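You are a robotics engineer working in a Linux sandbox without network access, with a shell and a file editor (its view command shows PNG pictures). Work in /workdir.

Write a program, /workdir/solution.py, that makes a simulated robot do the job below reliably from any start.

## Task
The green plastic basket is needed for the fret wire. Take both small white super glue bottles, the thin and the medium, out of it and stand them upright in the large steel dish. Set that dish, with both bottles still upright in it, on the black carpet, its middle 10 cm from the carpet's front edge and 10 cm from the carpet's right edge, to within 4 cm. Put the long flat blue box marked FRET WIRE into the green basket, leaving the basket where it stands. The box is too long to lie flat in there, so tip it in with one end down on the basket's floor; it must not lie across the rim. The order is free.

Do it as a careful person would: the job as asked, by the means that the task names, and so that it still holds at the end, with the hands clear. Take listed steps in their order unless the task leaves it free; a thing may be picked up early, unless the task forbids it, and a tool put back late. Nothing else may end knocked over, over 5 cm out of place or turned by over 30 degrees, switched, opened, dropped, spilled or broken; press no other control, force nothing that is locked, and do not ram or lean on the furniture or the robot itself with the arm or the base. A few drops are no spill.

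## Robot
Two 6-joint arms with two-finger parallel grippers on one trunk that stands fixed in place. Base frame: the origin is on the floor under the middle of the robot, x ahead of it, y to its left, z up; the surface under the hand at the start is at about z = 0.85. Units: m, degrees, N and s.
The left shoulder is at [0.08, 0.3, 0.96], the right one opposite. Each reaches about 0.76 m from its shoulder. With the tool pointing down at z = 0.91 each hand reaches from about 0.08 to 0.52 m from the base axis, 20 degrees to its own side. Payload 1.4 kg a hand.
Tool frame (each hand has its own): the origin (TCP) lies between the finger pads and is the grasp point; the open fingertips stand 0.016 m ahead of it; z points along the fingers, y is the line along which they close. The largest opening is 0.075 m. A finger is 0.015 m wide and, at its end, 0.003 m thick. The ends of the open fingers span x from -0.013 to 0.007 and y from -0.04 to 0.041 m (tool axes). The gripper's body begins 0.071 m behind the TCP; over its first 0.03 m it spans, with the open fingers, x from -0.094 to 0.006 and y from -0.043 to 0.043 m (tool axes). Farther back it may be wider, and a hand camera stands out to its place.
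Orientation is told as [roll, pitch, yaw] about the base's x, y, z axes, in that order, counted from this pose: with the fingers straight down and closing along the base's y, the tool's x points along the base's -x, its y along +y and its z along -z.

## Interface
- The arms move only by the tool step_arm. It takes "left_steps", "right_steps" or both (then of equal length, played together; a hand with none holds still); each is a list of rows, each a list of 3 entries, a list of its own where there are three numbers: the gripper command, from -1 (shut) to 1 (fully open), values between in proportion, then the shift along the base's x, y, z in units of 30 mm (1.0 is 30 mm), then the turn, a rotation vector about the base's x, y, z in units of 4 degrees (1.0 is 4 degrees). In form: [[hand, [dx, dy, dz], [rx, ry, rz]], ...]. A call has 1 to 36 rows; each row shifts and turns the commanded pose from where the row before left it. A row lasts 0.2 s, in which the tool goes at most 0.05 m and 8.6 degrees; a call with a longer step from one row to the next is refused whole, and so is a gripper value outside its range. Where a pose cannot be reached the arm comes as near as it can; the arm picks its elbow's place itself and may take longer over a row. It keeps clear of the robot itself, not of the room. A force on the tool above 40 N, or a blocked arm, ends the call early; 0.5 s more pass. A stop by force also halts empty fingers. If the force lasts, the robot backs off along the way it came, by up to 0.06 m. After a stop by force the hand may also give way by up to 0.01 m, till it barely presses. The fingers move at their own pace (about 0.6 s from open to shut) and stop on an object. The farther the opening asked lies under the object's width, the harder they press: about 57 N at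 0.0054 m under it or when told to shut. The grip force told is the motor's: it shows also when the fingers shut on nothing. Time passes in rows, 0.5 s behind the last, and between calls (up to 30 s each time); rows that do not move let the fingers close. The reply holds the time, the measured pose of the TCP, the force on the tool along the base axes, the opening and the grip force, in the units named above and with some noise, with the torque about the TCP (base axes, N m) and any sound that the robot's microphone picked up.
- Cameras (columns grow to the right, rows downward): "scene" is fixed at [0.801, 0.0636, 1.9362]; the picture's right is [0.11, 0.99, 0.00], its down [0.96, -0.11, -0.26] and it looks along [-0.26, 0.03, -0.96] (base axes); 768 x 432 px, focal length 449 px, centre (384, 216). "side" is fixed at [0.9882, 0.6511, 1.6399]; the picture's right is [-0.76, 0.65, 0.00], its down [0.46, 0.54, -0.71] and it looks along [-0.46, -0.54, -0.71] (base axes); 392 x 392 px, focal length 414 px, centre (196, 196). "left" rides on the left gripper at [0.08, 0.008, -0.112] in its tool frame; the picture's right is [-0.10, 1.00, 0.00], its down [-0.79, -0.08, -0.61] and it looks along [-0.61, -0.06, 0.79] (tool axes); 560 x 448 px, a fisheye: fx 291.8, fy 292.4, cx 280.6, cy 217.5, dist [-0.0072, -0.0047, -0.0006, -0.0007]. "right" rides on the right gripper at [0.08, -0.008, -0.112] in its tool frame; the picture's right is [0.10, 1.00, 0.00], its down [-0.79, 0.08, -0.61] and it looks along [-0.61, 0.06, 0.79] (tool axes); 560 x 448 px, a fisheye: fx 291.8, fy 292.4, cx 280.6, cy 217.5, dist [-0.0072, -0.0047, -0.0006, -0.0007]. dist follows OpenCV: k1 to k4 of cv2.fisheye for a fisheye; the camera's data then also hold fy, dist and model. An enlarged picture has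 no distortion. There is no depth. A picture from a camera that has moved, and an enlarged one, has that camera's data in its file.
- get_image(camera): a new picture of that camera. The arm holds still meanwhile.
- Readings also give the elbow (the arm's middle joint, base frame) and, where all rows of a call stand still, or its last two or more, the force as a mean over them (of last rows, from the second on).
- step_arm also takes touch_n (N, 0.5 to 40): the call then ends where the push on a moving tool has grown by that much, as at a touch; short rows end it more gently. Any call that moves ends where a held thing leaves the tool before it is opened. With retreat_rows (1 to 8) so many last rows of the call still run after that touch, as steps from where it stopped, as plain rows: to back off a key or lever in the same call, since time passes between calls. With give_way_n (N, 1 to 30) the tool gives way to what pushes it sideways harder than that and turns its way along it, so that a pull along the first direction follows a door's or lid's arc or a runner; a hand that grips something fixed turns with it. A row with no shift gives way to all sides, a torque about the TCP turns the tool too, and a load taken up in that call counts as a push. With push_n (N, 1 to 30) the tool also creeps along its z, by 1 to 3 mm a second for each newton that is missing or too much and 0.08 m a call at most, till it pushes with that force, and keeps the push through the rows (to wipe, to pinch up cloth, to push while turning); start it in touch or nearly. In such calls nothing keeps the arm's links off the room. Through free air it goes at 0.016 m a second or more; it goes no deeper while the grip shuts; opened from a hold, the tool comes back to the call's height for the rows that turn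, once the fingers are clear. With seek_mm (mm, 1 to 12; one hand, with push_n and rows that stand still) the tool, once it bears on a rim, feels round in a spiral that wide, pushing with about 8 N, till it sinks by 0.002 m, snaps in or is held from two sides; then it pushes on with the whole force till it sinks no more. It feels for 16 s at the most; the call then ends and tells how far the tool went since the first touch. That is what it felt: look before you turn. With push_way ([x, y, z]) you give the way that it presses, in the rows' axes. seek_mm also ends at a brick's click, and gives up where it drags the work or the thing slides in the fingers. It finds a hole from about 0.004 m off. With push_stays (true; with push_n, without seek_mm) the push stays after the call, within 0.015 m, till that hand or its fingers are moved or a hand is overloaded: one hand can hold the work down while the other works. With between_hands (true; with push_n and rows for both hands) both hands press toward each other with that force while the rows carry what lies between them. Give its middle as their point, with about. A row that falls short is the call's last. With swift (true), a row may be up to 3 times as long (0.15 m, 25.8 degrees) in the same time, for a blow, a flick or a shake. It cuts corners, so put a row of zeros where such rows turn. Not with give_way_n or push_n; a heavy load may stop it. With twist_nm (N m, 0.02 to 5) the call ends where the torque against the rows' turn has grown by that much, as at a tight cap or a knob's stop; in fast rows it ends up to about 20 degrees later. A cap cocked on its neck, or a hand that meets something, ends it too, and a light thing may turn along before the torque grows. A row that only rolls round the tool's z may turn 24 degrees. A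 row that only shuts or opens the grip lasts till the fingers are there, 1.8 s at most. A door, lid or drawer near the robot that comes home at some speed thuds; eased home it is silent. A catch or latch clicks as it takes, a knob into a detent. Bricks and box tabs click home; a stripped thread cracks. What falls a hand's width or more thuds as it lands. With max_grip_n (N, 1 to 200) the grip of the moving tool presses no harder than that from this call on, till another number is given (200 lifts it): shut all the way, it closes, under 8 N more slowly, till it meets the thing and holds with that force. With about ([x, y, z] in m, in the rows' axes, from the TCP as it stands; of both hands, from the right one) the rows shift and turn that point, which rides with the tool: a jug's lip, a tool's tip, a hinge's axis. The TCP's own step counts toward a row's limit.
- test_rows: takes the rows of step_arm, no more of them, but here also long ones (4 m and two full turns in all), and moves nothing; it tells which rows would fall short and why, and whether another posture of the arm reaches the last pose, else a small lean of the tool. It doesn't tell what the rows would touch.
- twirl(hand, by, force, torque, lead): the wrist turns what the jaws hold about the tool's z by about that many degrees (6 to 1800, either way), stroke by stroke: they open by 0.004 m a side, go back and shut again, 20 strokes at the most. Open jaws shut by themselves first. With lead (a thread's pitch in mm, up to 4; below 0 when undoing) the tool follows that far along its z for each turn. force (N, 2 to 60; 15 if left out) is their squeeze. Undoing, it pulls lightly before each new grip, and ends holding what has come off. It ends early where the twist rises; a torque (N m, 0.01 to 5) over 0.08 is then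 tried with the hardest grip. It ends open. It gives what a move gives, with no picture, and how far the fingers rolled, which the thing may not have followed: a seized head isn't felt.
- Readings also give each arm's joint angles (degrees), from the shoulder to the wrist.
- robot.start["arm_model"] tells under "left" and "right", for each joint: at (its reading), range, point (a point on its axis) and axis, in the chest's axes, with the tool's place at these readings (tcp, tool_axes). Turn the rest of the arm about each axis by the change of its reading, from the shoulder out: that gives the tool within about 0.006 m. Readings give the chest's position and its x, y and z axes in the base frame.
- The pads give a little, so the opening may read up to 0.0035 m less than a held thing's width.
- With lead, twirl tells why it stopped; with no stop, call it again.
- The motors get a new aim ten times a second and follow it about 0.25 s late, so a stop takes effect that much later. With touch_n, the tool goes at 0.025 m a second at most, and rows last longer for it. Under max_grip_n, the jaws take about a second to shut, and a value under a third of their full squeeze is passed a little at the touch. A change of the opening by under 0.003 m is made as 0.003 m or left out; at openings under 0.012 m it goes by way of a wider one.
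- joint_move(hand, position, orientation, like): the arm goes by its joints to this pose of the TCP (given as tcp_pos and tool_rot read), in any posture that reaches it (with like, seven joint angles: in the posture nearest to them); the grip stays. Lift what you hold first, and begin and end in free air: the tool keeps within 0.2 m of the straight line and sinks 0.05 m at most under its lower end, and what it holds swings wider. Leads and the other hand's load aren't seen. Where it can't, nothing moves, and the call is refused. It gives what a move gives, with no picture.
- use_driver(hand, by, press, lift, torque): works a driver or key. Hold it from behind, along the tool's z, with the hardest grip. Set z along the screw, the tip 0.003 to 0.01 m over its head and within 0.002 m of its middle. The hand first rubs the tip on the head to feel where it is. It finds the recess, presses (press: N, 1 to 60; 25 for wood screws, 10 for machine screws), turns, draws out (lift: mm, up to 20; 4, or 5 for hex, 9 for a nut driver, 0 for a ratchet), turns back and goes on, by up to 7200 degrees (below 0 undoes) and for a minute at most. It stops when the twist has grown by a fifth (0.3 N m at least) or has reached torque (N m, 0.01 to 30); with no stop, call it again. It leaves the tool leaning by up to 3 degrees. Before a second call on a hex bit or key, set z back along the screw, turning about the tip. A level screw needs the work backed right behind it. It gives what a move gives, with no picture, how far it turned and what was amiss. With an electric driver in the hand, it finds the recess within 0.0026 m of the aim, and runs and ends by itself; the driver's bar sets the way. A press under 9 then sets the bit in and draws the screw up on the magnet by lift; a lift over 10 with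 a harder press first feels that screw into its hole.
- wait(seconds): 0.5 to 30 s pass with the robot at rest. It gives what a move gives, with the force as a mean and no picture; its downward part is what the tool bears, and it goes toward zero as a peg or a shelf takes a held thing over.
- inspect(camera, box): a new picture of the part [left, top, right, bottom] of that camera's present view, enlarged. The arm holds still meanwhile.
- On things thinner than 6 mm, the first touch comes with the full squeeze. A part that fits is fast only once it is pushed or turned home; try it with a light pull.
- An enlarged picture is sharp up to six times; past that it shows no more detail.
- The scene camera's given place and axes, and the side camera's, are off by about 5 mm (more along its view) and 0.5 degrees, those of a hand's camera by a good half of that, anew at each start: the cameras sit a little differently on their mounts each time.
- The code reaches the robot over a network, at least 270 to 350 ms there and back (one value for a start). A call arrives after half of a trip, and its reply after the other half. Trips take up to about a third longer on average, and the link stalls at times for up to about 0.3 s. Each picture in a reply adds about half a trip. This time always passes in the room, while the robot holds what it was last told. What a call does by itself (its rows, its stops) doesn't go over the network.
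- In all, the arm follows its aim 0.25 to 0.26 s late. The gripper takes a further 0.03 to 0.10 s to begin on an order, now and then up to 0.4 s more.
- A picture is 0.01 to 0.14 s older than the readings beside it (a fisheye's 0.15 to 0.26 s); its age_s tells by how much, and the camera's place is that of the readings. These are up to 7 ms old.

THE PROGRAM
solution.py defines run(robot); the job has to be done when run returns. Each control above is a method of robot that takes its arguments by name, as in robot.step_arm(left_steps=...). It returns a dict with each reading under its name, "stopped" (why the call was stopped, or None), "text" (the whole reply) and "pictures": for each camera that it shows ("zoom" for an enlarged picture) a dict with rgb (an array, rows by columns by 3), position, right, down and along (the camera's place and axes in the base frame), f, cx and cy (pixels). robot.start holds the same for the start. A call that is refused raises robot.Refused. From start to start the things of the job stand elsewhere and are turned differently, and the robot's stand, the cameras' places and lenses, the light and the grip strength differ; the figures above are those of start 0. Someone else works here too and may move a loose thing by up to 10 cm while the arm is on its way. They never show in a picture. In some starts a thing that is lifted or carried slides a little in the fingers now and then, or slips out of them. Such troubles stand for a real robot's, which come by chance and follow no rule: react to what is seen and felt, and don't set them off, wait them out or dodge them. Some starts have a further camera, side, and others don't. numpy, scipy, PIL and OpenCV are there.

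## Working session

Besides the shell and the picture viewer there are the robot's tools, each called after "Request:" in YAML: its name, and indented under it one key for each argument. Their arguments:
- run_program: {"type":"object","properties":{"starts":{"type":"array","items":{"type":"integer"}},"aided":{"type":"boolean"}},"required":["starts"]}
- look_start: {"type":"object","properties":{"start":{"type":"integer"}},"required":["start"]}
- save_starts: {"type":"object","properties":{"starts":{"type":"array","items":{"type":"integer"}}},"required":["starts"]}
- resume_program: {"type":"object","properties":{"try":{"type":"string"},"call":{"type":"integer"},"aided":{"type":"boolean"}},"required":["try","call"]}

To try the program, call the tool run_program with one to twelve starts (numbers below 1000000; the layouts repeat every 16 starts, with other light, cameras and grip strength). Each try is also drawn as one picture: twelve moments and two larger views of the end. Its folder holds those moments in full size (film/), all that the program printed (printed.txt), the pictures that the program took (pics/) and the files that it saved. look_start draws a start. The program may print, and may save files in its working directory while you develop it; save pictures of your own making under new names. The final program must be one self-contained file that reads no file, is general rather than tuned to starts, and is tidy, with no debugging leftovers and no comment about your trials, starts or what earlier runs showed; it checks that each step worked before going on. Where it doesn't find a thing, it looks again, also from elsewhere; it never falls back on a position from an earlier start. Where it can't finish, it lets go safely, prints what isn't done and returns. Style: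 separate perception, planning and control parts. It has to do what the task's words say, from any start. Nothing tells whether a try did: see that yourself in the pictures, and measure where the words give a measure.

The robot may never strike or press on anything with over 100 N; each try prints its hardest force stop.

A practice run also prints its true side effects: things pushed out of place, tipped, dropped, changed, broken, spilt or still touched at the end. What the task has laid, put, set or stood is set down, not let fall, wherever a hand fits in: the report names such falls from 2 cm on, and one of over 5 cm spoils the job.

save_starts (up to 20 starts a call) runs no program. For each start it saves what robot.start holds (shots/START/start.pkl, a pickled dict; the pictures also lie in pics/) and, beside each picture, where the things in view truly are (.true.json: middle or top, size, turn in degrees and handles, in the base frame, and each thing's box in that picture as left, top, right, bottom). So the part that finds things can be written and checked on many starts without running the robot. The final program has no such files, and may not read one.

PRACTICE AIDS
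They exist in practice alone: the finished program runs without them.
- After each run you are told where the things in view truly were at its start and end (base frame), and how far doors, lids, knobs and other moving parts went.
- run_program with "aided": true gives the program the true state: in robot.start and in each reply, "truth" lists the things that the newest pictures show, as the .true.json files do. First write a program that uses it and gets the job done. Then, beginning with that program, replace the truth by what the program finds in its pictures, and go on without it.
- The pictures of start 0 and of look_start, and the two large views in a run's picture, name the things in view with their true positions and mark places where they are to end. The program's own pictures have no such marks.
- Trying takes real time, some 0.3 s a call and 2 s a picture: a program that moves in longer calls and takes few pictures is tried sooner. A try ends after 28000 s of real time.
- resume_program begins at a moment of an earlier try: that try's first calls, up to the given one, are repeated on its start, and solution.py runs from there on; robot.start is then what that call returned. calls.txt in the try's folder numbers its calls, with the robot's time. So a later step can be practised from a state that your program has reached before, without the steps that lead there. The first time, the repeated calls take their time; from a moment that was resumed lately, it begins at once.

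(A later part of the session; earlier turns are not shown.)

Request:
run_program:
  starts: [137,100,109,5,107,97]
  aided: true

```text
start 137: the program ran to its end; ended at 533 s after 246 calls; force stops 0; side effects: none; picture: runs/028_start137/film.png
truly, at the start (base frame, m): thin super glue bottle middle [0.452, 0.068, 0.883], turned -90.0 degrees; parts dish top [0.477, -0.186, 0.864], turned 146.0 degrees; medium super glue bottle middle [0.452, 0.008, 0.883], turned -90.0 degrees; steel parts dish middle [0.477, -0.186, 0.871], turned 146.0 degrees; black bench carpet top [0.74, 0.3, 0.856], turned -90.0 degrees; fret wire box middle [0.401, 0.411, 0.857], turned -118.0 degrees; used battery box middle [0.452, 0.038, 0.885], turned -90.0 degrees; glue nozzle cap middle [0.452, 0.068, 0.94], turned -90.0 degrees; glue nozzle cap middle [0.452, 0.008, 0.938], turned -90.0 degrees
truly, at the end (base frame, m): thin super glue bottle middle [0.674, 0.167, 0.899], turned -137.0 degrees; parts dish top [0.69, 0.189, 0.87], turned 156.0 degrees; medium super glue bottle middle [0.705, 0.214, 0.899], turned 165.0 degrees; steel parts dish middle [0.69, 0.189, 0.877], turned 156.0 degrees; black bench carpet top [0.74, 0.3, 0.856], turned -90.0 degrees; fret wire box middle [0.456, 0.028, 0.899], turned -180.0 degrees; used battery box middle [0.456, 0.039, 0.885], turned -90.0 degrees
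truly, parts that move: multimeter dial turns from 0 (shut) to 180 (open) degrees: 0 at the start, 0 to 0 on the way, 0 at the end
Setback: the left hand feels no ground.
Setback: the left hand feels no ground.
The job is done.

start 100: the program ran to its end; ended at 613 s after 278 calls; force stops 0; side effects: none; picture: runs/028_start100/film.png
truly, at the start (base frame, m): thin super glue bottle middle [0.452, 0.117, 0.883], turned -90.0 degrees; parts dish top [0.488, -0.188, 0.864], turned -38.0 degrees; medium super glue bottle middle [0.452, 0.057, 0.883], turned -90.0 degrees; steel parts dish middle [0.488, -0.188, 0.871], turned -38.0 degrees; black bench carpet top [0.74, 0.35, 0.856], turned -90.0 degrees; fret wire box middle [0.459, 0.398, 0.857], turned 169.0 degrees; used battery box middle [0.452, 0.087, 0.885], turned -90.0 degrees; glue nozzle cap middle [0.452, 0.117, 0.94], turned -90.0 degrees; glue nozzle cap middle [0.452, 0.057, 0.938], turned -90.0 degrees
truly, at the end (base frame, m): thin super glue bottle middle [0.699, 0.261, 0.899], turned -67.0 degrees; parts dish top [0.688, 0.234, 0.87], turned -42.0 degrees; medium super glue bottle middle [0.687, 0.202, 0.899], turned -21.0 degrees; steel parts dish middle [0.688, 0.234, 0.877], turned -42.0 degrees; black bench carpet top [0.74, 0.35, 0.856], turned -90.0 degrees; fret wire box middle [0.456, 0.095, 0.899], turned 0.0 degrees; used battery box middle [0.455, 0.084, 0.885], turned -90.0 degrees
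truly, parts that move: multimeter dial turns from 0 (shut) to 180 (open) degrees: 0 at the start, 0 to 0 on the way, 0 at the end
Setback: the left hand feels no ground.
Setback: the left hand feels no ground.
The job is done.

start 109: the program ran to its end; ended at 526 s after 245 calls; force stops 0; side effects: none; picture: runs/028_start109/film.png
truly, at the start (base frame, m): thin super glue bottle middle [0.502, 0.064, 0.883], turned -90.0 degrees; parts dish top [0.526, -0.225, 0.864], turned -166.0 degrees; medium super glue bottle middle [0.502, 0.004, 0.883], turned -90.0 degrees; steel parts dish middle [0.526, -0.225, 0.871], turned -166.0 degrees; black bench carpet top [0.79, 0.15, 0.856], turned -90.0 degrees; fret wire box middle [0.553, 0.217, 0.857], turned -140.0 degrees; used battery box middle [0.502, 0.034, 0.885], turned -90.0 degrees; glue nozzle cap middle [0.502, 0.064, 0.94], turned -90.0 degrees; glue nozzle cap middle [0.502, 0.004, 0.938], turned -90.0 degrees
truly, at the end (base frame, m): thin super glue bottle middle [0.704, 0.002, 0.899], turned 175.0 degrees; parts dish top [0.714, 0.027, 0.87], turned -171.0 degrees; medium super glue bottle middle [0.734, 0.046, 0.899], turned 153.0 degrees; steel parts dish middle [0.714, 0.027, 0.877], turned -171.0 degrees; black bench carpet top [0.79, 0.15, 0.856], turned -90.0 degrees; fret wire box middle [0.502, 0.022, 0.899], turned -180.0 degrees; used battery box middle [0.502, 0.033, 0.885], turned -90.0 degrees
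truly, parts that move: multimeter dial turns from 0 (shut) to 180 (open) degrees: 0 at the start, 0 to 0 on the way, 0 at the end
Setback: the dish is not where it was seen.
Setback: the right arm stopped in row 2 (right hand): the arm was blocked; the commanded p
The job is done.

start 5: the program ran to its end; ended at 510 s after 231 calls; force stops 0; side effects: none; picture: runs/028_start5/film.png
truly, at the start (base frame, m): thin super glue bottle middle [0.452, 0.186, 0.883], turned -90.0 degrees; parts dish top [0.468, -0.002, 0.864], turned 175.0 degrees; medium super glue bottle middle [0.452, 0.126, 0.883], turned -90.0 degrees; steel parts dish middle [0.468, -0.002, 0.871], turned 175.0 degrees; black bench carpet top [0.74, 0.35, 0.856], turned -90.0 degrees; fret wire box middle [0.35, 0.52, 0.857], turned -172.0 degrees; used battery box middle [0.452, 0.156, 0.885], turned -90.0 degrees; glue nozzle cap middle [0.452, 0.186, 0.94], turned -90.0 degrees; glue nozzle cap middle [0.452, 0.126, 0.938], turned -90.0 degrees
truly, at the end (base frame, m): thin super glue bottle middle [0.681, 0.254, 0.899], turned -49.0 degrees; parts dish top [0.686, 0.222, 0.87], turned 173.0 degrees; medium super glue bottle middle [0.68, 0.193, 0.899], turned -24.0 degrees; steel parts dish middle [0.686, 0.222, 0.877], turned 173.0 degrees; black bench carpet top [0.74, 0.35, 0.856], turned -90.0 degrees; fret wire box middle [0.481, 0.153, 0.908], turned -92.0 degrees; used battery box middle [0.46, 0.157, 0.885], turned -92.0 degrees
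truly, parts that move: multimeter dial turns from 0 (shut) to 180 (open) degrees: 0 at the start, 0 to 0 on the way, 0 at the end
Setback: the left hand feels no ground.
Setback: the left hand feels no ground.
The job is done.

start 107: the program ran to its end; ended at 662 s after 254 calls; force stops 0; side effects: none; picture: runs/028_start107/film.png
truly, at the start (base frame, m): thin super glue bottle middle [0.452, 0.101, 0.883], turned -90.0 degrees; parts dish top [0.513, -0.152, 0.864], turned -93.0 degrees; medium super glue bottle middle [0.452, 0.041, 0.883], turned -90.0 degrees; steel parts dish middle [0.513, -0.152, 0.871], turned -93.0 degrees; black bench carpet top [0.74, 0.3, 0.856], turned -90.0 degrees; fret wire box middle [0.489, 0.271, 0.857], turned -162.0 degrees; used battery box middle [0.452, 0.071, 0.885], turned -90.0 degrees; glue nozzle cap middle [0.452, 0.101, 0.94], turned -90.0 degrees; glue nozzle cap middle [0.452, 0.041, 0.938], turned -90.0 degrees
truly, at the end (base frame, m): thin super glue bottle middle [0.655, 0.172, 0.899], turned 155.0 degrees; parts dish top [0.676, 0.18, 0.87], turned -88.0 degrees; medium super glue bottle middle [0.706, 0.196, 0.899], turned 172.0 degrees; steel parts dish middle [0.676, 0.18, 0.877], turned -88.0 degrees; black bench carpet top [0.74, 0.3, 0.856], turned -90.0 degrees; fret wire box middle [0.456, 0.063, 0.9], turned -2.0 degrees; used battery box middle [0.454, 0.075, 0.885], turned -90.0 degrees
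truly, parts that move: multimeter dial turns from 0 (shut) to 180 (open) degrees: 0 at the start, 0 to 0 on the way, 0 at the end
Setback: the basket is not where it was seen.
Setback: the basket is not where it was seen.
Setback: the left hand feels no ground.
Setback: the basket is not where it was seen.
The job is done.

start 97: the program ran to its end; ended at 814 s after 337 calls; force stops 0; side effects: none; picture: runs/028_start97/film.png
truly, at the start (base frame, m): thin super glue bottle middle [0.502, -0.008, 0.883], turned -90.0 degrees; parts dish top [0.565, -0.23, 0.864], turned -26.0 degrees; medium super glue bottle middle [0.502, -0.068, 0.883], turned -90.0 degrees; steel parts dish middle [0.565, -0.23, 0.871], turned -26.0 degrees; black bench carpet top [0.79, 0.3, 0.856], turned -90.0 degrees; fret wire box middle [0.467, 0.331, 0.857], turned 121.0 degrees; used battery box middle [0.502, -0.038, 0.885], turned -90.0 degrees; glue nozzle cap middle [0.502, -0.068, 0.938], turned -90.0 degrees; glue nozzle cap middle [0.502, -0.008, 0.94], turned -90.0 degrees
truly, at the end (base frame, m): thin super glue bottle middle [0.699, 0.187, 0.899], turned 151.0 degrees; parts dish top [0.728, 0.182, 0.87], turned -27.0 degrees; medium super glue bottle middle [0.752, 0.163, 0.899], turned -149.0 degrees; steel parts dish middle [0.728, 0.182, 0.877], turned -27.0 degrees; black bench carpet top [0.79, 0.3, 0.856], turned -90.0 degrees; fret wire box middle [0.508, -0.044, 0.899], turned 180.0 degrees; used battery box middle [0.503, -0.033, 0.885], turned -90.0 degrees
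truly, parts that move: multimeter dial turns from 0 (shut) to 180 (open) degrees: 0 at the start, 0 to 0 on the way, 0 at the end
Setback: the right hand feels no ground.
Setback: the right hand feels no ground.
Setback: the right hand feels no ground.
Setback: the right hand feels no ground.
The job is done.
```

```bash
cd /workdir && ls && wc -l dev/parts/* && python3 dev/summ.py '028*' | head -80
```

```text
__pycache__
dev
pics
runs
shots
solution.py
start0
tools_list.py
  347 dev/parts/a_common.py
  275 dev/parts/b2_finding.py
  294 dev/parts/b_perception.py
  570 dev/parts/c_planning.py
  223 dev/parts/d_control.py
  350 dev/parts/e_task.py
 2059 total
028_start5 
  bottle L m-0.90 a3/.96 a1/.82 a4/.97 b-0 down(5,0,0,0,0) 
  bottle L m-0.07 a1/.96 a0/.88 a5/.85 b-0 down(0,0,0,0,0) 
  dish L m-1.04 top0.878 a1/.85 a1/.85 b-2 down(3,3,3,0,0) 
  box L m-0.67 a4/.97 a12/.94 a0/.95 b0 g-0.1/0.90 a2/.92 b1 down(0,0,0,1,0) 
  box L m-2.90 a7/.79 a1/.78 a0/.74 <S:left hand feels no ground.> 
  box L m-3.42 a4/.70 a5/.62 a2/.71 <S:left hand feels no ground.> 
  box L m-3.56 a4/.60 a2/.74 a2/.69 b-12 g0.4/0.94 a2/.95 b14 down(0,0,0,48,5) <The job is done.>
028_start97 
  bottle R m-1.62 a10/.95 a3/.90 a10/.88 b11 down(0,0,0,0,0) 
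  bottle R m-0.19 a7/.96 a3/.91 a3/.95 b2 down(0,0,0,0,0) 
  dish R m-3.66 top0.872 a2/.83 a0/.77 b4 down(2,2,2,0,0) 
  dish L m-1.61 top0.878 a15/.83 a0/.76 b2 down(3,3,3,0,0) 
  box L m-1.35 a7/.96 a2/.93 a1/.93 b-0 g0.7/0.81 a3/.95 b3 down(0,0,0,1,0) 
  box R m-0.97 a3/.57 a3/.69 a0/.71 <S:right hand feels no ground.> 
  box R m-2.81 a4/.51 a2/.71 a2/.70 <S:right hand feels no ground.> 
  box R m-2.85 a5/.71 a2/.68 a5/.97 <S:right hand feels no ground.> 
  box R m-4.17 a2/.57 a4/.75 a2/.77 <S:right hand feels no ground.> 
  box R m-4.34 a5/.66 a4/.74 a6/.98 b-14 g0.5/0.85 a2/.92 b-4 down(0,0,0,33,0) <The job is done.>
028_start100 
  dish R m-2.21 top0.872 a7/.95 a0/.96 b3 down(0,0,3,0,0) 
  bottle L m-0.59 a2/.93 a1/.92 a4/.97 b1 down(1,0,0,0,0) 
  bottle L m-0.19 a2/.94 a2/.78 a7/.84 b-4 down(0,2,0,0,0) 
  dish L m-1.27 top0.878 a3/.85 a0/.87 b-3 down(4,4,4,0,0) 
  box L m-0.92 a3/.91 a14/.83 a2/.79 b-2 g-1.2/0.94 a4/.80 b2 down(0,0,0,0,0) 
  box L m-0.65 a3/.51 a1/.59 a1/.56 <S:left hand feels no ground.> 
  box L m-1.20 a4/.52 a3/.62 a1/.58 <S:left hand feels no ground.> 
  box L m-1.80 a2/.75 a1/.69 a6/.98 b-15 g3.7/0.91 a2/.91 b-2 down(0,0,0,33,0) <The job is done.>
028_start107 
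  bottle R m-1.42 a15/.95 a3/.83 a7/.97 b-0 down(0,0,0,0,0) 
  bottle R m-0.22 a6/.89 a1/.77 a1/.85 b0 down(2,0,0,0,0) 
  dish L m-1.21 top0.878 a17/.80 a1/.83 b-2 down(3,3,3,0,0) 
  box L m-0.94 a6/.82 a6/.95 a2/.95 b-0 g0.5/0.90 a0/.76 b1 down(0,0,0,0,0) 
  box L m-0.74 a3/.46NO <S:basket is not where it was seen.> 
  box L m-1.85 a2/.46NO <S:basket is not where it was seen.> 
  box L m-2.08 a3/.67 a7/.83 a7/.98 <S:left hand feels no ground.> 
  box L m-2.11 a3/.50NO <S:basket is not where it was seen.> 
  box R m-2.91 a4/.74 a7/.91 a3/.98 b-14 g4.5/0.79 a1/.93 b-9 down(0,0,0,29,0) <The job is done.>
028_start109 
  dish R m-10.64 top0.872 a5/.96 a16/.09NO <S:dish is not where it was seen.> 
  dish R m-10.37 top0.872 a5/.94 a2/.92 b-1 down(0,0,2,0,0) 
  bottle R m-1.78 a7/.95 a3/.88 a3/.96 b2 down(0,0,0,0,0) 
  bottle R m-0.43 a4/.89 a0/.74 a3/.83 b-2 down(0,0,0,0,0) 
  dish R m-3.25 top0.878 a2/.79 a2/.74 <call 142 feel_down<lower_onto<move stopped in row 2 (right hand): the arm was blocked; the comm> <PUT BACK Setback('the right arm stopped in row 2> b12 down(4,4,4,0,0) <S:right arm stopped in row 2 (right hand): the a> 
  box L m-0.75 a14/.96 a3/.95 a1/.95 b-0 g1.2/0.93 a0/.94 b2 down(0,0,0,1,0) 
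  box L m-4.00 a3/.51 a3/.83 a1/.82 b-7 g0.4/0.94 a2/.18NO <confirms True> b1 down(0,0,0,35,0) <The job is done.>
028_start137 
  bottle R m-1.10 a8/.96 a1/.85 a8/.98 b-2 down(0,0,0,0,0) 
  bottle R m-0.20 a4/.94 a1/.77 a3/.84 b1 down(1,0,0,0,0) 
  dish L m-1.53 top0.878 a8/.80 a2/.76 b-8 down(6,6,6,0,0) 
  box L m-0.74 a17/.91 a6/.94 a2/.93 b3 g-0.2/0.95 a5/.90 b2 down(0,0,0,0,0) 
  box L m-3.86 a3/.68 a4/.96 a5/.98 <S:left hand feels no ground.> 
  box L m-4.67 a5/.77 a4/.65 a2/.63 <S:left hand feels no ground.> 
  box R m-4.68 a1/.66 a8/.93 a9/.96 a9/.95 b-7 g2.6/0.85 a2/.90 b0 down(0,0,0,35,0) <The job is done.>
```

```bash
cd /workdir && cat dev/parts/e_task*
```

```text
# ======================================================================================
# The job: look, choose the next step, carry it out, and look again
# ======================================================================================

GOAL_TOLERANCE = 0.032
MOST_STEPS = 22
MOST_STAGINGS = 4


@dataclass
class Handling:
    """How a kind of thing is taken and let go."""

    approach: Callable
    force: float
    widths: tuple
    release: tuple
    sag: float = 0.0

    def fits(self, width):
        return self.widths[0] < width < self.widths[1]


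HANDLING = {
    Bottle: Handling(bottle_approach, 15, (0.022, 0.0295), (0.037, BOTTLE_OPENING)),
    Dish: Handling(dish_approach, 40, (0.0015, 0.008), (0.015, DISH_OPENING), sag=0.014),
    Box: Handling(box_approach, 25, (0.045, 0.0512), (BOX_RELEASE_OPENING,)),
}


def undone(room):
    """The parts of the job that a room shows are still to be done."""
    basket, dish, box = room.one(Basket), room.one(Dish), room.one(Box)
    checks = {
        "both bottles upright in the dish": dish and sum(bottle.stands_in(dish) for bottle in room.all(Bottle)) == 2,
        "the dish at its place on the carpet": dish and length(dish.xy - room.carpet.goal[:2]) < GOAL_TOLERANCE,
        "the box tipped into the basket": box and basket and box.tipped_into(basket),
    }
    return [name for name, done in checks.items() if not done]


class Chooser:
    """Chooses the thing to move next, and the plan for it."""

    def __init__(self, arms, room, bare, stagings):
        self.arms, self.room, self.bare, self.stagings = arms, room, bare, stagings
        self.basket, self.dish, self.box = (room.one(kind) for kind in (Basket, Dish, Box))
        self.waiting = [bottle for bottle in room.all(Bottle) if not (self.dish and bottle.stands_in(self.dish))]

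    def next_step(self):
        return self.dish and self.dish_step() or self.box and self.basket and self.box_step()

    def dish_step(self):
        """The next step toward a filled dish at its goal."""
        room, dish = self.room, self.dish
        if not self.waiting and length(dish.xy - room.carpet.goal[:2]) < GOAL_TOLERANCE:
            return None
        carry = self.filled_dish_plan()
        if not self.waiting:
            return carry and (dish, carry)
        if len(room.group(dish)) == 1 and not self.stagings:
            filling = filling_merit(self.arms, room, self.waiting, dish.pose.pos[None])[0]
            merit = carry.merit + filling if carry else -np.inf
            staging = merit < -2.5 and self.staging_plan(room, EMPTY_CAUTION)
            if staging and staging.merit - 0.3 > merit:
                return dish, staging
        fallen = [bottle for bottle in self.waiting if bottle in room.group(dish)]
        step = self.rescue_step(fallen) if fallen else self.filling_step()
        staging = not step and self.staging_plan(room, FILLED_CAUTION)
        return (dish, staging) if staging else step

    def staging_plan(self, room, caution):
        """A move of the dish to a place that suits the rest of the job better."""
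        if self.stagings >= MOST_STAGINGS:
            return None
        return plan_dish_staging(self.arms, room, self.dish, self.bare, caution)

    def filled_dish_plan(self):
        """Where the dish goes once it is filled: straight to its goal, or to a place between."""
        room = self.room.without(*self.waiting)
        direct = plan_dish_to_goal(self.arms, room, self.dish)
        between = (direct is None or direct.merit < -4) and self.staging_plan(room, FILLED_CAUTION)
        return best_of([direct, between and replace(between, merit=between.merit - 1)])

    def bottle_step(self, bottle, directly=True):
        """Into the dish if that goes well, else by way of a bare place."""
        spots = spot_merits(self.arms, self.room, self.dish, len(self.waiting) > 1)
        plan = plan_bottle(self.arms, self.room, bottle, self.dish, spots) if directly else None
        if plan is None or plan.merit < spots.max() - 6:
            plan = best_of([plan, plan_bottle_relay(self.arms, self.room, bottle, self.dish, spots, self.bare)])
        return plan and (bottle, plan)

    def filling_step(self):
        def ease(order):
            return order[0].upright, filling_merits(self.arms, self.room, order, self.dish.pose.pos[None])[0]

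        steps = (self.bottle_step(bottle) for bottle in max(permutations(self.waiting), key=ease))
        return next(filter(None, steps), None)

    def rescue_step(self, fallen):
        """Take up a bottle that has fallen over in the dish, or first the one that stands in its way."""
        steps = [self.bottle_step(bottle, directly=len(fallen) == 1) for bottle in fallen]
        step = max(filter(None, steps), key=lambda step: step[1].merit, default=None)
        for bottle in self.room.all(Bottle):
            if bottle not in self.waiting and (not step or hindrance(self.arms, self.room, fallen[0], bottle) > 4):
                return self.bottle_step(bottle, directly=False) or step
        return step

    def box_step(self):
        room, box, basket = self.room, self.box, self.basket
        if box.tipped_into(basket) or any(bottle in room.group(basket) for bottle in self.waiting):
            return None
        plan = plan_box(self.arms, room, box, basket)
        if plan is None or plan.merit < -6:
            plan = best_of([plan, plan_box_relay(self.arms, room, box, basket, self.bare)])
        return plan and (box, plan)


class Job:
    def __init__(self, robot):
        self.eyes, self.calibration = Eyes(robot), Calibration()
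        self.arms = {side: Arm(robot, side, self.calibration) for side in ("left", "right")}
        self.room = Room(None, [])
        self.bare = np.zeros((0, 3))
        self.stagings = 0
        self.setbacks_in_a_row = 0

    # ---- looking ---------------------------------------------------------------------

    def park(self):
        """Swing both arms aside; one that does not get there is lifted and tried again."""
        for arm in self.arms.values():
            for again in (False, True, True):
                with suppress(Setback):
                    if again and not arm.parked:
                        arm.lift(0.05)
                    if not arm.parked:
                        arm.travel(self.room, None, speed=0.16)

    def viewpoints(self):
        """The cameras in the order in which they are tried; a hand's is first held over the bench."""
        self.park()
        yield from (camera for camera in ("scene", "side", "scene") if camera in self.eyes.balances)
        for side, arm in self.arms.items():
            with suppress(Setback):
                arm.travel(self.room, Pose([0.34, arm.kin.base[Y] / 2, 1.08], turn(Y, -10 * DEG) @ TOOL_DOWN))
                yield side
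            self.park()

    def survey(self):
        """With the arms out of the way, find everything anew."""
        room = Room(self.room.carpet, [])
        for camera in self.viewpoints():
            overview = self.eyes.overview(camera)
            room = self.eyes.search(camera, overview, room)
            if camera == "scene" and room.one(Dish):
                self.bare = bare_places(overview, room.carpet, room.one(Dish))
            if room.complete:
                break
        self.room = room
        self.park()

    def sees(self, arm, target, load=None):
        """Whether the hand's camera sees target at its place; if so, the hand's errors are learnt from that.

        A greater offset than the hand's errors explain means that the target has been moved.
        """
        view = self.eyes.hand_view(arm.side, arm.reading, arm.width, load)
        spread = self.calibration.spread(arm)
        seen, quality = measure_hand(view, arm.reading, arm.tool, np.clip(1.4 * spread, *SEARCH_SPREADS),
                                     self.room.group(target), self.room.vessels)
        explained = min(0.008 + 2.6 * spread[:3].max(), 0.03 + 0.007 * self.setbacks_in_a_row)
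        if quality < 0.5 or length(seen.pos - arm.tool.pos) > explained:
            return False
        self.calibration.learn(arm, seen)
        return True

    def align(self, arm, target, load=None):
        if not self.sees(arm, target, load):
            raise Setback(f"the {target.NAME} is not where it was seen")

    # ---- taking, carrying and setting down -------------------------------------------

    def take(self, arm, thing, plan):
        """Go to a thing, looking at it on the way until nothing is left to correct, and grip it."""
        handling, tool = HANDLING[type(thing)], plan.start @ plan.grip
        far, near = handling.approach(tool)
        arm.open(plan.opening)
        arm.travel(self.room, far)
        self.align(arm, thing)
        arm.settle(near)
        for _ in range(3):
            believed = arm.tool
            self.align(arm, thing)
            steady = length(arm.tool.pos - believed.pos) < 0.004
            arm.settle(near)
            if steady:
                break
        if isinstance(thing, Box) and thing.flat:
            arm.lower_onto(tool)
        else:
            arm.settle(tool, 0.04)
        arm.shut(handling.force)
        if not handling.fits(arm.width):
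            arm.open(plan.opening)
            arm.glide(near, far)
            raise Setback(f"the fingers missed the {thing.NAME}")

    def carry_bottle(self, arm, plan):
        load, dish = in_hand(Bottle, plan.grip), self.room.one(Dish)
        high, low = bottle_descent(plan.goal @ plan.grip)
        arm.travel(self.room, high, load, speed=0.1)
        if dish.encloses(plan.goal.pos):
            self.align(arm, dish, load)
        arm.glide(high, low)
        return plan.grip

    def carry_dish(self, arm, plan):
        tools = plan.route @ plan.grip
        arm.settle(tools[0], 0.025)
        arm.carry(tools)
        return plan.grip

    def carry_box(self, arm, plan):
        basket = self.room.one(Basket)
        arm.travel(self.room, box_descent(plan.goal @ plan.grip), in_hand(Box, plan.grip), speed=0.1)
        grip, quality = measure_grip(self.eyes.hand_view(arm.side, arm.reading, arm.width), arm.reading, Box, plan.grip)
        if quality < LIKELY or arm.kin.reach(plan.goal @ grip, box_descent(plan.goal @ grip)) < -3 * DEG:
            raise Setback("the box has slid in the fingers")
        if basket.encloses(plan.goal.pos) and not self.sees(arm, basket, in_hand(Box, grip)):
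            if not self.eyes.confirms(basket):
                raise Setback("the basket is not where it was seen")
        arm.settle(box_descent(plan.goal @ grip))
        return grip

    def let_go(self, arm, handling):
        for opening in handling.release:
            arm.open(opening)
        far, near = handling.approach(arm.tool)
        if arm.reaches(line(arm.tool, near, far)):
            arm.glide(near, far)
        else:
            arm.lift(0.09, 0.05)

    def put_back(self, arm, kind, plan, height):
        """Set a thing, which may now hang lower in the fingers, down where it was taken, or the dish near its goal."""
        above = (plan.start @ plan.grip).shifted(height * UP)
        if kind is Dish:
            tools = plan.route @ plan.grip
            apart = length((tools.pos - arm.tool.pos)[:, :2])
            if apart[-1] < 0.03:
                above = arm.tool
            else:
                arm.carry(tools[apart.argmin()::-1])
        elif length((arm.tool.pos - above.pos)[:2]) > 0.015:
            above = above.shifted(0.05 * UP)
            arm.travel(self.room, above, in_hand(kind, plan.grip.shifted(0.05 * UP)), speed=0.06)
        else:
            above = above.shifted(vec(0, 0, arm.tool.pos[Z] - above.pos[Z]))
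        arm.feel_down(above, height + 0.08, HANDLING[kind].sag)

    def move(self, thing, plan):
        """Carry out a transfer; if that fails with the thing in hand, put it back."""
        arm, kind, handling = self.arms[plan.side], type(thing), HANDLING[type(thing)]
        riding = self.room.group(thing) if kind is Dish else [thing]
        height = DISH_CARRY_HEIGHT if kind is Dish else lift_height(self.room, thing)
        if kind is Box and self.room.one(Basket).encloses(plan.goal.pos):
            self.preview(arm, plan)
        self.take(arm, thing, plan)
        self.room, moved = self.room.without(*riding), Pose()
        try:
            if kind is not Dish:
                arm.lift(height)
            grip = {Bottle: self.carry_bottle, Dish: self.carry_dish, Box: self.carry_box}[kind](arm, plan)
            if not handling.fits(arm.width):
                raise Setback(f"the {thing.NAME} has slid in the fingers")
            arm.lower_onto(plan.goal @ grip, handling.sag)
            moved = plan.goal @ plan.start.inverse()
            self.let_go(arm, handling)
        except Setback:
            held = arm.holds()
            if held:
                self.put_back(arm, kind, plan, height)
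            moved = Pose(vec(*((arm.tool @ plan.grip.inverse()).pos - plan.start.pos)[:2]))
            if held:
                self.let_go(arm, handling)
            raise
        finally:
            self.room = self.room.plus(*(type(rider)(moved @ rider.pose) for rider in riding))

    def preview(self, arm, plan):
        """Look at the basket from where the box will be held over it, as the box will hide most of it."""
        arm.open(plan.opening)
        arm.travel(self.room, box_descent(plan.goal @ plan.grip))
        self.align(arm, self.room.one(Basket))

    def withdraw(self):
        """After a setback, lower whatever is still held until it is borne, and lift the hand clear."""
        for arm in self.arms.values():
            if arm.holds():
                with suppress(Setback):
                    arm.feel_down(arm.tool, 0.2, HANDLING[Dish].sag)
                with suppress(Setback):
                    arm.open(min(arm.width + 0.012, FULL_OPENING))
            if not arm.parked:
                with suppress(Setback):
                    arm.lift(0.08, 0.05)

    # ---- the round of work -----------------------------------------------------------

    def attempt(self, thing, plan):
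        """Make a move; after a setback, trust the calibration less and prefer another grip."""
        arm, earlier = self.arms[plan.side], copy(self.calibration)
        try:
            self.move(thing, plan)
            self.setbacks_in_a_row = 0
            self.stagings += isinstance(thing, Dish) and length(plan.goal.pos - self.room.carpet.goal) > GOAL_TOLERANCE
        except Setback as setback:
            print(f"Setback: {setback}.")
            arm.nominal.shunned.append(arm.kin.joints(plan.start @ plan.grip))
            self.withdraw()
            self.calibration.doubt(earlier)
            self.setbacks_in_a_row += 1

    def choose(self):
        arms = {side: arm.kin for side, arm in self.arms.items()}
        return Chooser(arms, self.room, self.bare, self.stagings).next_step()

    def work(self):
        for arm in self.arms.values():
            with suppress(Setback):
                arm.lift(0.12, 0.11)
        self.survey()
        for _ in range(MOST_STEPS):
            step = self.choose()
            if not step:
                break
            self.attempt(*step)
            self.survey()


def run(robot):
    job = Job(robot)
    try:
        job.work()
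    except robot.Refused as refusal:
        print(f"Giving up: {refusal}.")
        job.withdraw()
    left = undone(job.room)
    print("Not done: " + "; ".join(left) + "." if left else "The job is done.")
```

```bash
cd /workdir && cat dev/parts/a_common.py
```

```text
"""Move two glue bottles from a basket into a dish, set the dish on the carpet and
tip the fret wire box into the basket.

The file has five parts: geometry, perception, planning, control and the job itself.
Lengths are in metres and angles in radians unless a name says otherwise.
"""
from contextlib import suppress
from copy import copy
from dataclasses import dataclass, replace
from itertools import permutations
from typing import Callable

import cv2
import numpy as np
from scipy import ndimage
from scipy.spatial.transform import Rotation

# ======================================================================================
# Geometry: poses and the shapes of the things and of the hand
# ======================================================================================

BENCH_Z = 0.85
CARPET_THICKNESS = 0.006
GOAL_FROM_EDGES = 0.10
UP = np.array([0.0, 0.0, 1.0])
TOOL_DOWN = np.diag([-1.0, 1.0, -1.0])
FULL_OPENING = 0.075
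DEG = np.pi / 180
X, Y, Z = 0, 1, 2


def turn(axis, angle):
    """Rotation matrices about one of the coordinate axes."""
    angle = np.asarray(angle, float)
    i, j = (axis + 1) % 3, (axis + 2) % 3
    rot = np.zeros(angle.shape + (3, 3))
    rot[..., axis, axis] = 1
    rot[..., i, i] = rot[..., j, j] = np.cos(angle)
    rot[..., j, i] = np.sin(angle)
    rot[..., i, j] = -np.sin(angle)
    return rot


def spin(vector):
    """The rotation matrix of a rotation vector."""
    return Rotation.from_rotvec(vector).as_matrix()


def spin_of(rot):
    """The rotation vector of a rotation matrix."""
    return Rotation.from_matrix(rot).as_rotvec()


def vec(x, y, z=0.0):
    """Stack coordinates, which may be arrays, into points."""
    return np.stack(np.broadcast_arrays(x, y, z), -1).astype(float)


def length(vectors):
    return np.linalg.norm(vectors, axis=-1)


def wrapped(angle, period=2 * np.pi):
    return (angle + period / 2) % period - period / 2


class Pose:
    """A place and an orientation, or a whole array of them."""

    def __init__(self, pos=(0.0, 0.0, 0.0), rot=np.eye(3)):
        pos, rot = np.asarray(pos, float), np.asarray(rot, float)
        shape = np.broadcast_shapes(pos.shape[:-1], rot.shape[:-2])
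        self.pos = np.broadcast_to(pos, shape + (3,))
        self.rot = np.broadcast_to(rot, shape + (3, 3))

    def __getitem__(self, index):
        return Pose(self.pos[index], self.rot[index])

    def __matmul__(self, other):
        return Pose(self.pos + (self.rot @ other.pos[..., None])[..., 0], self.rot @ other.rot)

    def inverse(self):
        back = np.swapaxes(self.rot, -1, -2)
        return Pose(-(back @ self.pos[..., None])[..., 0], back)

    def place(self, points):
        """Points given in this frame, told in the outer frame."""
        return points @ np.swapaxes(self.rot, -1, -2) + self.pos[..., None, :]

    def shifted(self, by):
        return Pose(self.pos + by, self.rot)

    def backed(self, distance):
        """Drawn back along its own z axis."""
        return self.shifted(-distance * self.rot[..., Z])

    def raised(self, distance):
        """Moved as nearly upward as it can without leaving its own x-z plane."""
        way = UP - self.rot[..., Y] * self.rot[..., Z, Y, None]
        return self.shifted(distance * way / (length(way)[..., None] + 1e-9))

    def nudged(self, by):
        """Shifted by the first three numbers, and turned about its own origin by the last three."""
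        return Pose(self.pos + by[..., :3], spin(by[..., 3:]) @ self.rot)

    def nudge_to(self, other):
        return np.concatenate([other.pos - self.pos, spin_of(other.rot @ np.swapaxes(self.rot, -1, -2))], -1)

    @property
    def yaw(self):
        return np.arctan2(self.rot[..., Y, X], self.rot[..., X, X])


def line(*stops):
    """Closely spaced poses along straight lines through the given poses."""
    pos, rot = [stops[0].pos[None]], [stops[0].rot[None]]
    for a, b in zip(stops, stops[1:]):
        step = a.nudge_to(b)
        count = int(max(length(step[:3]) / 0.008, length(step[3:]) / (3 * DEG))) + 1
        between = a.nudged(np.linspace(0, 1, count + 1)[1:, None] * step)
        pos.append(between.pos)
        rot.append(between.rot)
    return Pose(np.concatenate(pos), np.concatenate(rot))


def both(a, b):
    """Signed distance to the overlap of two regions that meet at right angles."""
    return np.hypot(np.maximum(a, 0), np.maximum(b, 0)) + np.minimum(np.maximum(a, b), 0)


def ring(radius, z, count):
    angle = np.arange(count) * 2 * np.pi / count
    return vec(radius * np.cos(angle), radius * np.sin(angle), z)


def grid(*axes):
    """Every combination of the given values, as one flat array for each axis."""
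    return [values.ravel() for values in np.meshgrid(*axes, indexing="ij")]


def balls(points, radius):
    """Rows of x, y, z and radius: the form in which moving shapes are tested."""
    return np.column_stack([points, np.broadcast_to(radius, len(points))])


@dataclass(eq=False)
class Thing:
    """A loose thing. Its frame lies in the middle of its underside, z up, x lengthwise."""

    pose: Pose

    @property
    def xy(self):
        return self.pose.pos[:2]

    def distance(self, points):
        """Signed distance from points in the base frame to the thing's surface."""
        local = (points - self.pose.pos) @ self.pose.rot
        return self.local_distance(local[..., X], local[..., Y], local[..., Z])


class Basket(Thing):
    NAME = "basket"
    LENGTH, WIDTH, HEIGHT, WALL, FLOOR = 0.13, 0.10, 0.07, 0.003, 0.004

    def encloses(self, points):
        """Whether points lie within the rim, as seen from above."""
        local = (points - self.pose.pos) @ self.pose.rot
        return (abs(local[..., X]) < self.LENGTH / 2) & (abs(local[..., Y]) < self.WIDTH / 2)

    def local_distance(self, x, y, z):
        outside = both(abs(x) - self.LENGTH / 2, abs(y) - self.WIDTH / 2)
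        wall = both(abs(outside + self.WALL / 2) - self.WALL / 2, z - self.HEIGHT)
        return np.minimum(wall, both(outside, z - self.FLOOR))


class Dish(Thing):
    NAME = "dish"
    RIM_RADIUS, FOOT_RADIUS, HEIGHT, WALL, FLOOR = 0.074, 0.064, 0.042, 0.005, 0.014
    LENGTH = 2 * FOOT_RADIUS
    BALLS = np.vstack([balls(ring(RIM_RADIUS - 0.004, HEIGHT - 0.004, 28), 0.004),
                       balls(ring(FOOT_RADIUS - 0.004, 0.004, 20), 0.004)])

    @classmethod
    def wall_radius(cls, z):
        """Radius of the middle of the flared wall."""
        return cls.FOOT_RADIUS + (cls.RIM_RADIUS - cls.FOOT_RADIUS) * z / cls.HEIGHT - cls.WALL / 2

    def encloses(self, points):
        """Whether points lie within the rim, as seen from above."""
        return length(points[..., :2] - self.xy) < self.RIM_RADIUS - 0.002

    def local_distance(self, x, y, z):
        radius = np.hypot(x, y)
        across = abs(radius - self.wall_radius(np.minimum(z, self.HEIGHT))) - self.WALL / 2
        return np.minimum(both(across, z - self.HEIGHT), both(radius - self.FOOT_RADIUS, z - self.FLOOR))


class Bottle(Thing):
    NAME = "bottle"
    LENGTH, HEIGHT = 0.028, 0.112
    STAGES = ((0.014, 0.0, 0.059), (0.0095, 0.059, 0.075), (0.004, 0.075, 0.112))
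    BALLS = np.vstack([balls(ring(0.011, 0.003, 8), 0.003),
                       balls(vec(0, 0, [0.014, 0.03, 0.046]), 0.014),
                       balls(vec(0, 0, [0.066, 0.083, 0.096, 0.108]), [0.0095, 0.005, 0.004, 0.004])])

    @property
    def upright(self):
        return self.pose.rot[Z, Z] > np.cos(10 * DEG)

    def stands_in(self, vessel):
        return self.upright and vessel.encloses(self.pose.pos)

    def local_distance(self, x, y, z):
        radius = np.hypot(x, y)
        return np.min([both(radius - r, np.maximum(low - z, z - high)) for r, low, high in self.STAGES], 0)


class Box(Thing):
    NAME = "box"
    LENGTH, WIDTH, HEIGHT = 0.16, 0.05, 0.014
    BALLS = balls(vec(*grid(np.linspace(-0.077, 0.077, 12), [-0.022, 0, 0.022], [0.003, 0.011])), 0.003)

    @property
    def flat(self):
        return self.pose.rot[Z, Z] > np.cos(4 * DEG)

    def tipped_into(self, basket):
        """Whether one end is down on the basket's floor."""
        ends = self.pose.place(vec([-0.43 * self.LENGTH, 0.43 * self.LENGTH], 0))
        foot = ends[ends[:, Z].argmin()]
        return not self.flat and basket.encloses(foot) and foot[Z] < basket.pose.pos[Z] + 0.02

    def local_distance(self, x, y, z):
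        outside = both(abs(x) - self.LENGTH / 2, abs(y) - self.WIDTH / 2)
        return both(outside, abs(z - self.HEIGHT / 2) - self.HEIGHT / 2)


@dataclass
class Carpet:
    """The carpet's front right corner; x runs back along its right edge, y along its front."""

    NAME = "carpet"
    pose: Pose

    @property
    def goal(self):
        return self.pose.place(vec([GOAL_FROM_EDGES], GOAL_FROM_EDGES))[0]

    def depth(self, points):
        """How far points lie inside the carpet's edges; negative beside it."""
        local = (points - self.pose.pos) @ self.pose.rot
        return -both(-local[..., X], -local[..., Y])

    def ground(self, points):
        """Height of the bench or the carpet under points."""
        return BENCH_Z + CARPET_THICKNESS * (self.depth(points) > 0)


@dataclass
class Room:
    """The carpet and the loose things, as far as they are known."""

    carpet: Carpet
    things: list

    def all(self, *kinds):
        return [thing for thing in self.things if isinstance(thing, kinds)]

    def one(self, kind):
        return next(iter(self.all(kind)), None)

    def without(self, *things):
        return Room(self.carpet, [thing for thing in self.things if thing not in things])

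    def plus(self, *things):
        return Room(self.carpet, self.things + list(things))

    @property
    def complete(self):
        return [len(self.all(kind)) for kind in (Basket, Dish, Box, Bottle)] == [1, 1, 1, 2]

    @property
    def vessels(self):
        return self.all(Basket, Dish)

    def group(self, thing):
        """The vessel that a thing is, or is in, and all that is in it; else the thing alone."""
        for vessel in self.vessels:
            if vessel is thing or vessel.encloses(thing.pose.pos):
                return [vessel] + [other for other in self.all(Bottle, Box) if vessel.encloses(other.pose.pos)]
        return [thing]

    def floor(self, points):
        """Height of what lies under points: the bench, the carpet or a vessel's floor."""
        height = self.carpet.ground(points)
        for vessel in self.vessels:
            height = np.where(vessel.encloses(points), vessel.pose.pos[Z] + vessel.FLOOR, height)
        return height

    def clearance(self, poses, shape, ground=True):
        """Least gap between a shape of balls at each pose and the things and the ground."""
        points = poses.place(shape[:, :3])
        gap = np.full(points.shape[:-1], 1.0)
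        if ground:
            gap = points[..., Z] - (self.carpet.ground(points) if self.carpet else BENCH_Z)
        for thing in self.things:
            near = (abs(points - thing.pose.pos) < 0.16).all(-1)
            gap[near] = np.minimum(gap[near], thing.distance(points[near]))
        return (gap - shape[:, 3]).min(-1)


class Hand:
    """The gripper's shape in the tool frame; its body is the palm, the wrist, the camera's stalk and the camera."""

    TIP = 0.016
    FRONT_EDGE = 0.007
    BODY = np.vstack([balls(vec(*grid(np.linspace(-0.082, -0.006, 5), np.linspace(-0.033, 0.033, 5), [-0.083])), 0.014),
                      balls(vec(-0.044, 0, [-0.115, -0.145, -0.175, -0.21]), 0.04),
                      balls(vec(np.linspace(0.0, 0.07, 6), 0, np.linspace(-0.135, -0.126, 6)), 0.016),
                      balls(vec([0.088], 0, -0.122), 0.029)])
    BODY_CORNERS = vec(*grid([-0.09, 0.006], [-0.045, 0.045], [-0.071, -0.12]))

    @staticmethod
    def back_edge(from_tip):
        return -0.003 - 0.63 * from_tip - 12 * np.maximum(from_tip - 0.06, 0) ** 2

    @staticmethod
    def thickness(from_tip):
        return 0.003 + 0.18 * from_tip

    @classmethod
    def fingers(cls, opening):
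        rows = []
        for from_tip in (0.0015, 0.008, 0.016, 0.026, 0.037, 0.05, 0.065, 0.082, 0.098):
            radius = cls.thickness(from_tip) / 2
            back, front = cls.back_edge(from_tip) + radius, cls.FRONT_EDGE - radius
            x = np.linspace(back, front, int((front - back) / 0.016) + 2)
            for side in (-1, 1):
                rows.append(balls(vec(x, side * (opening / 2 + radius), cls.TIP - from_tip), radius))
        return np.vstack(rows)

    @classmethod
    def shape(cls, opening):
        return np.vstack([cls.fingers(opening), cls.BODY])
```

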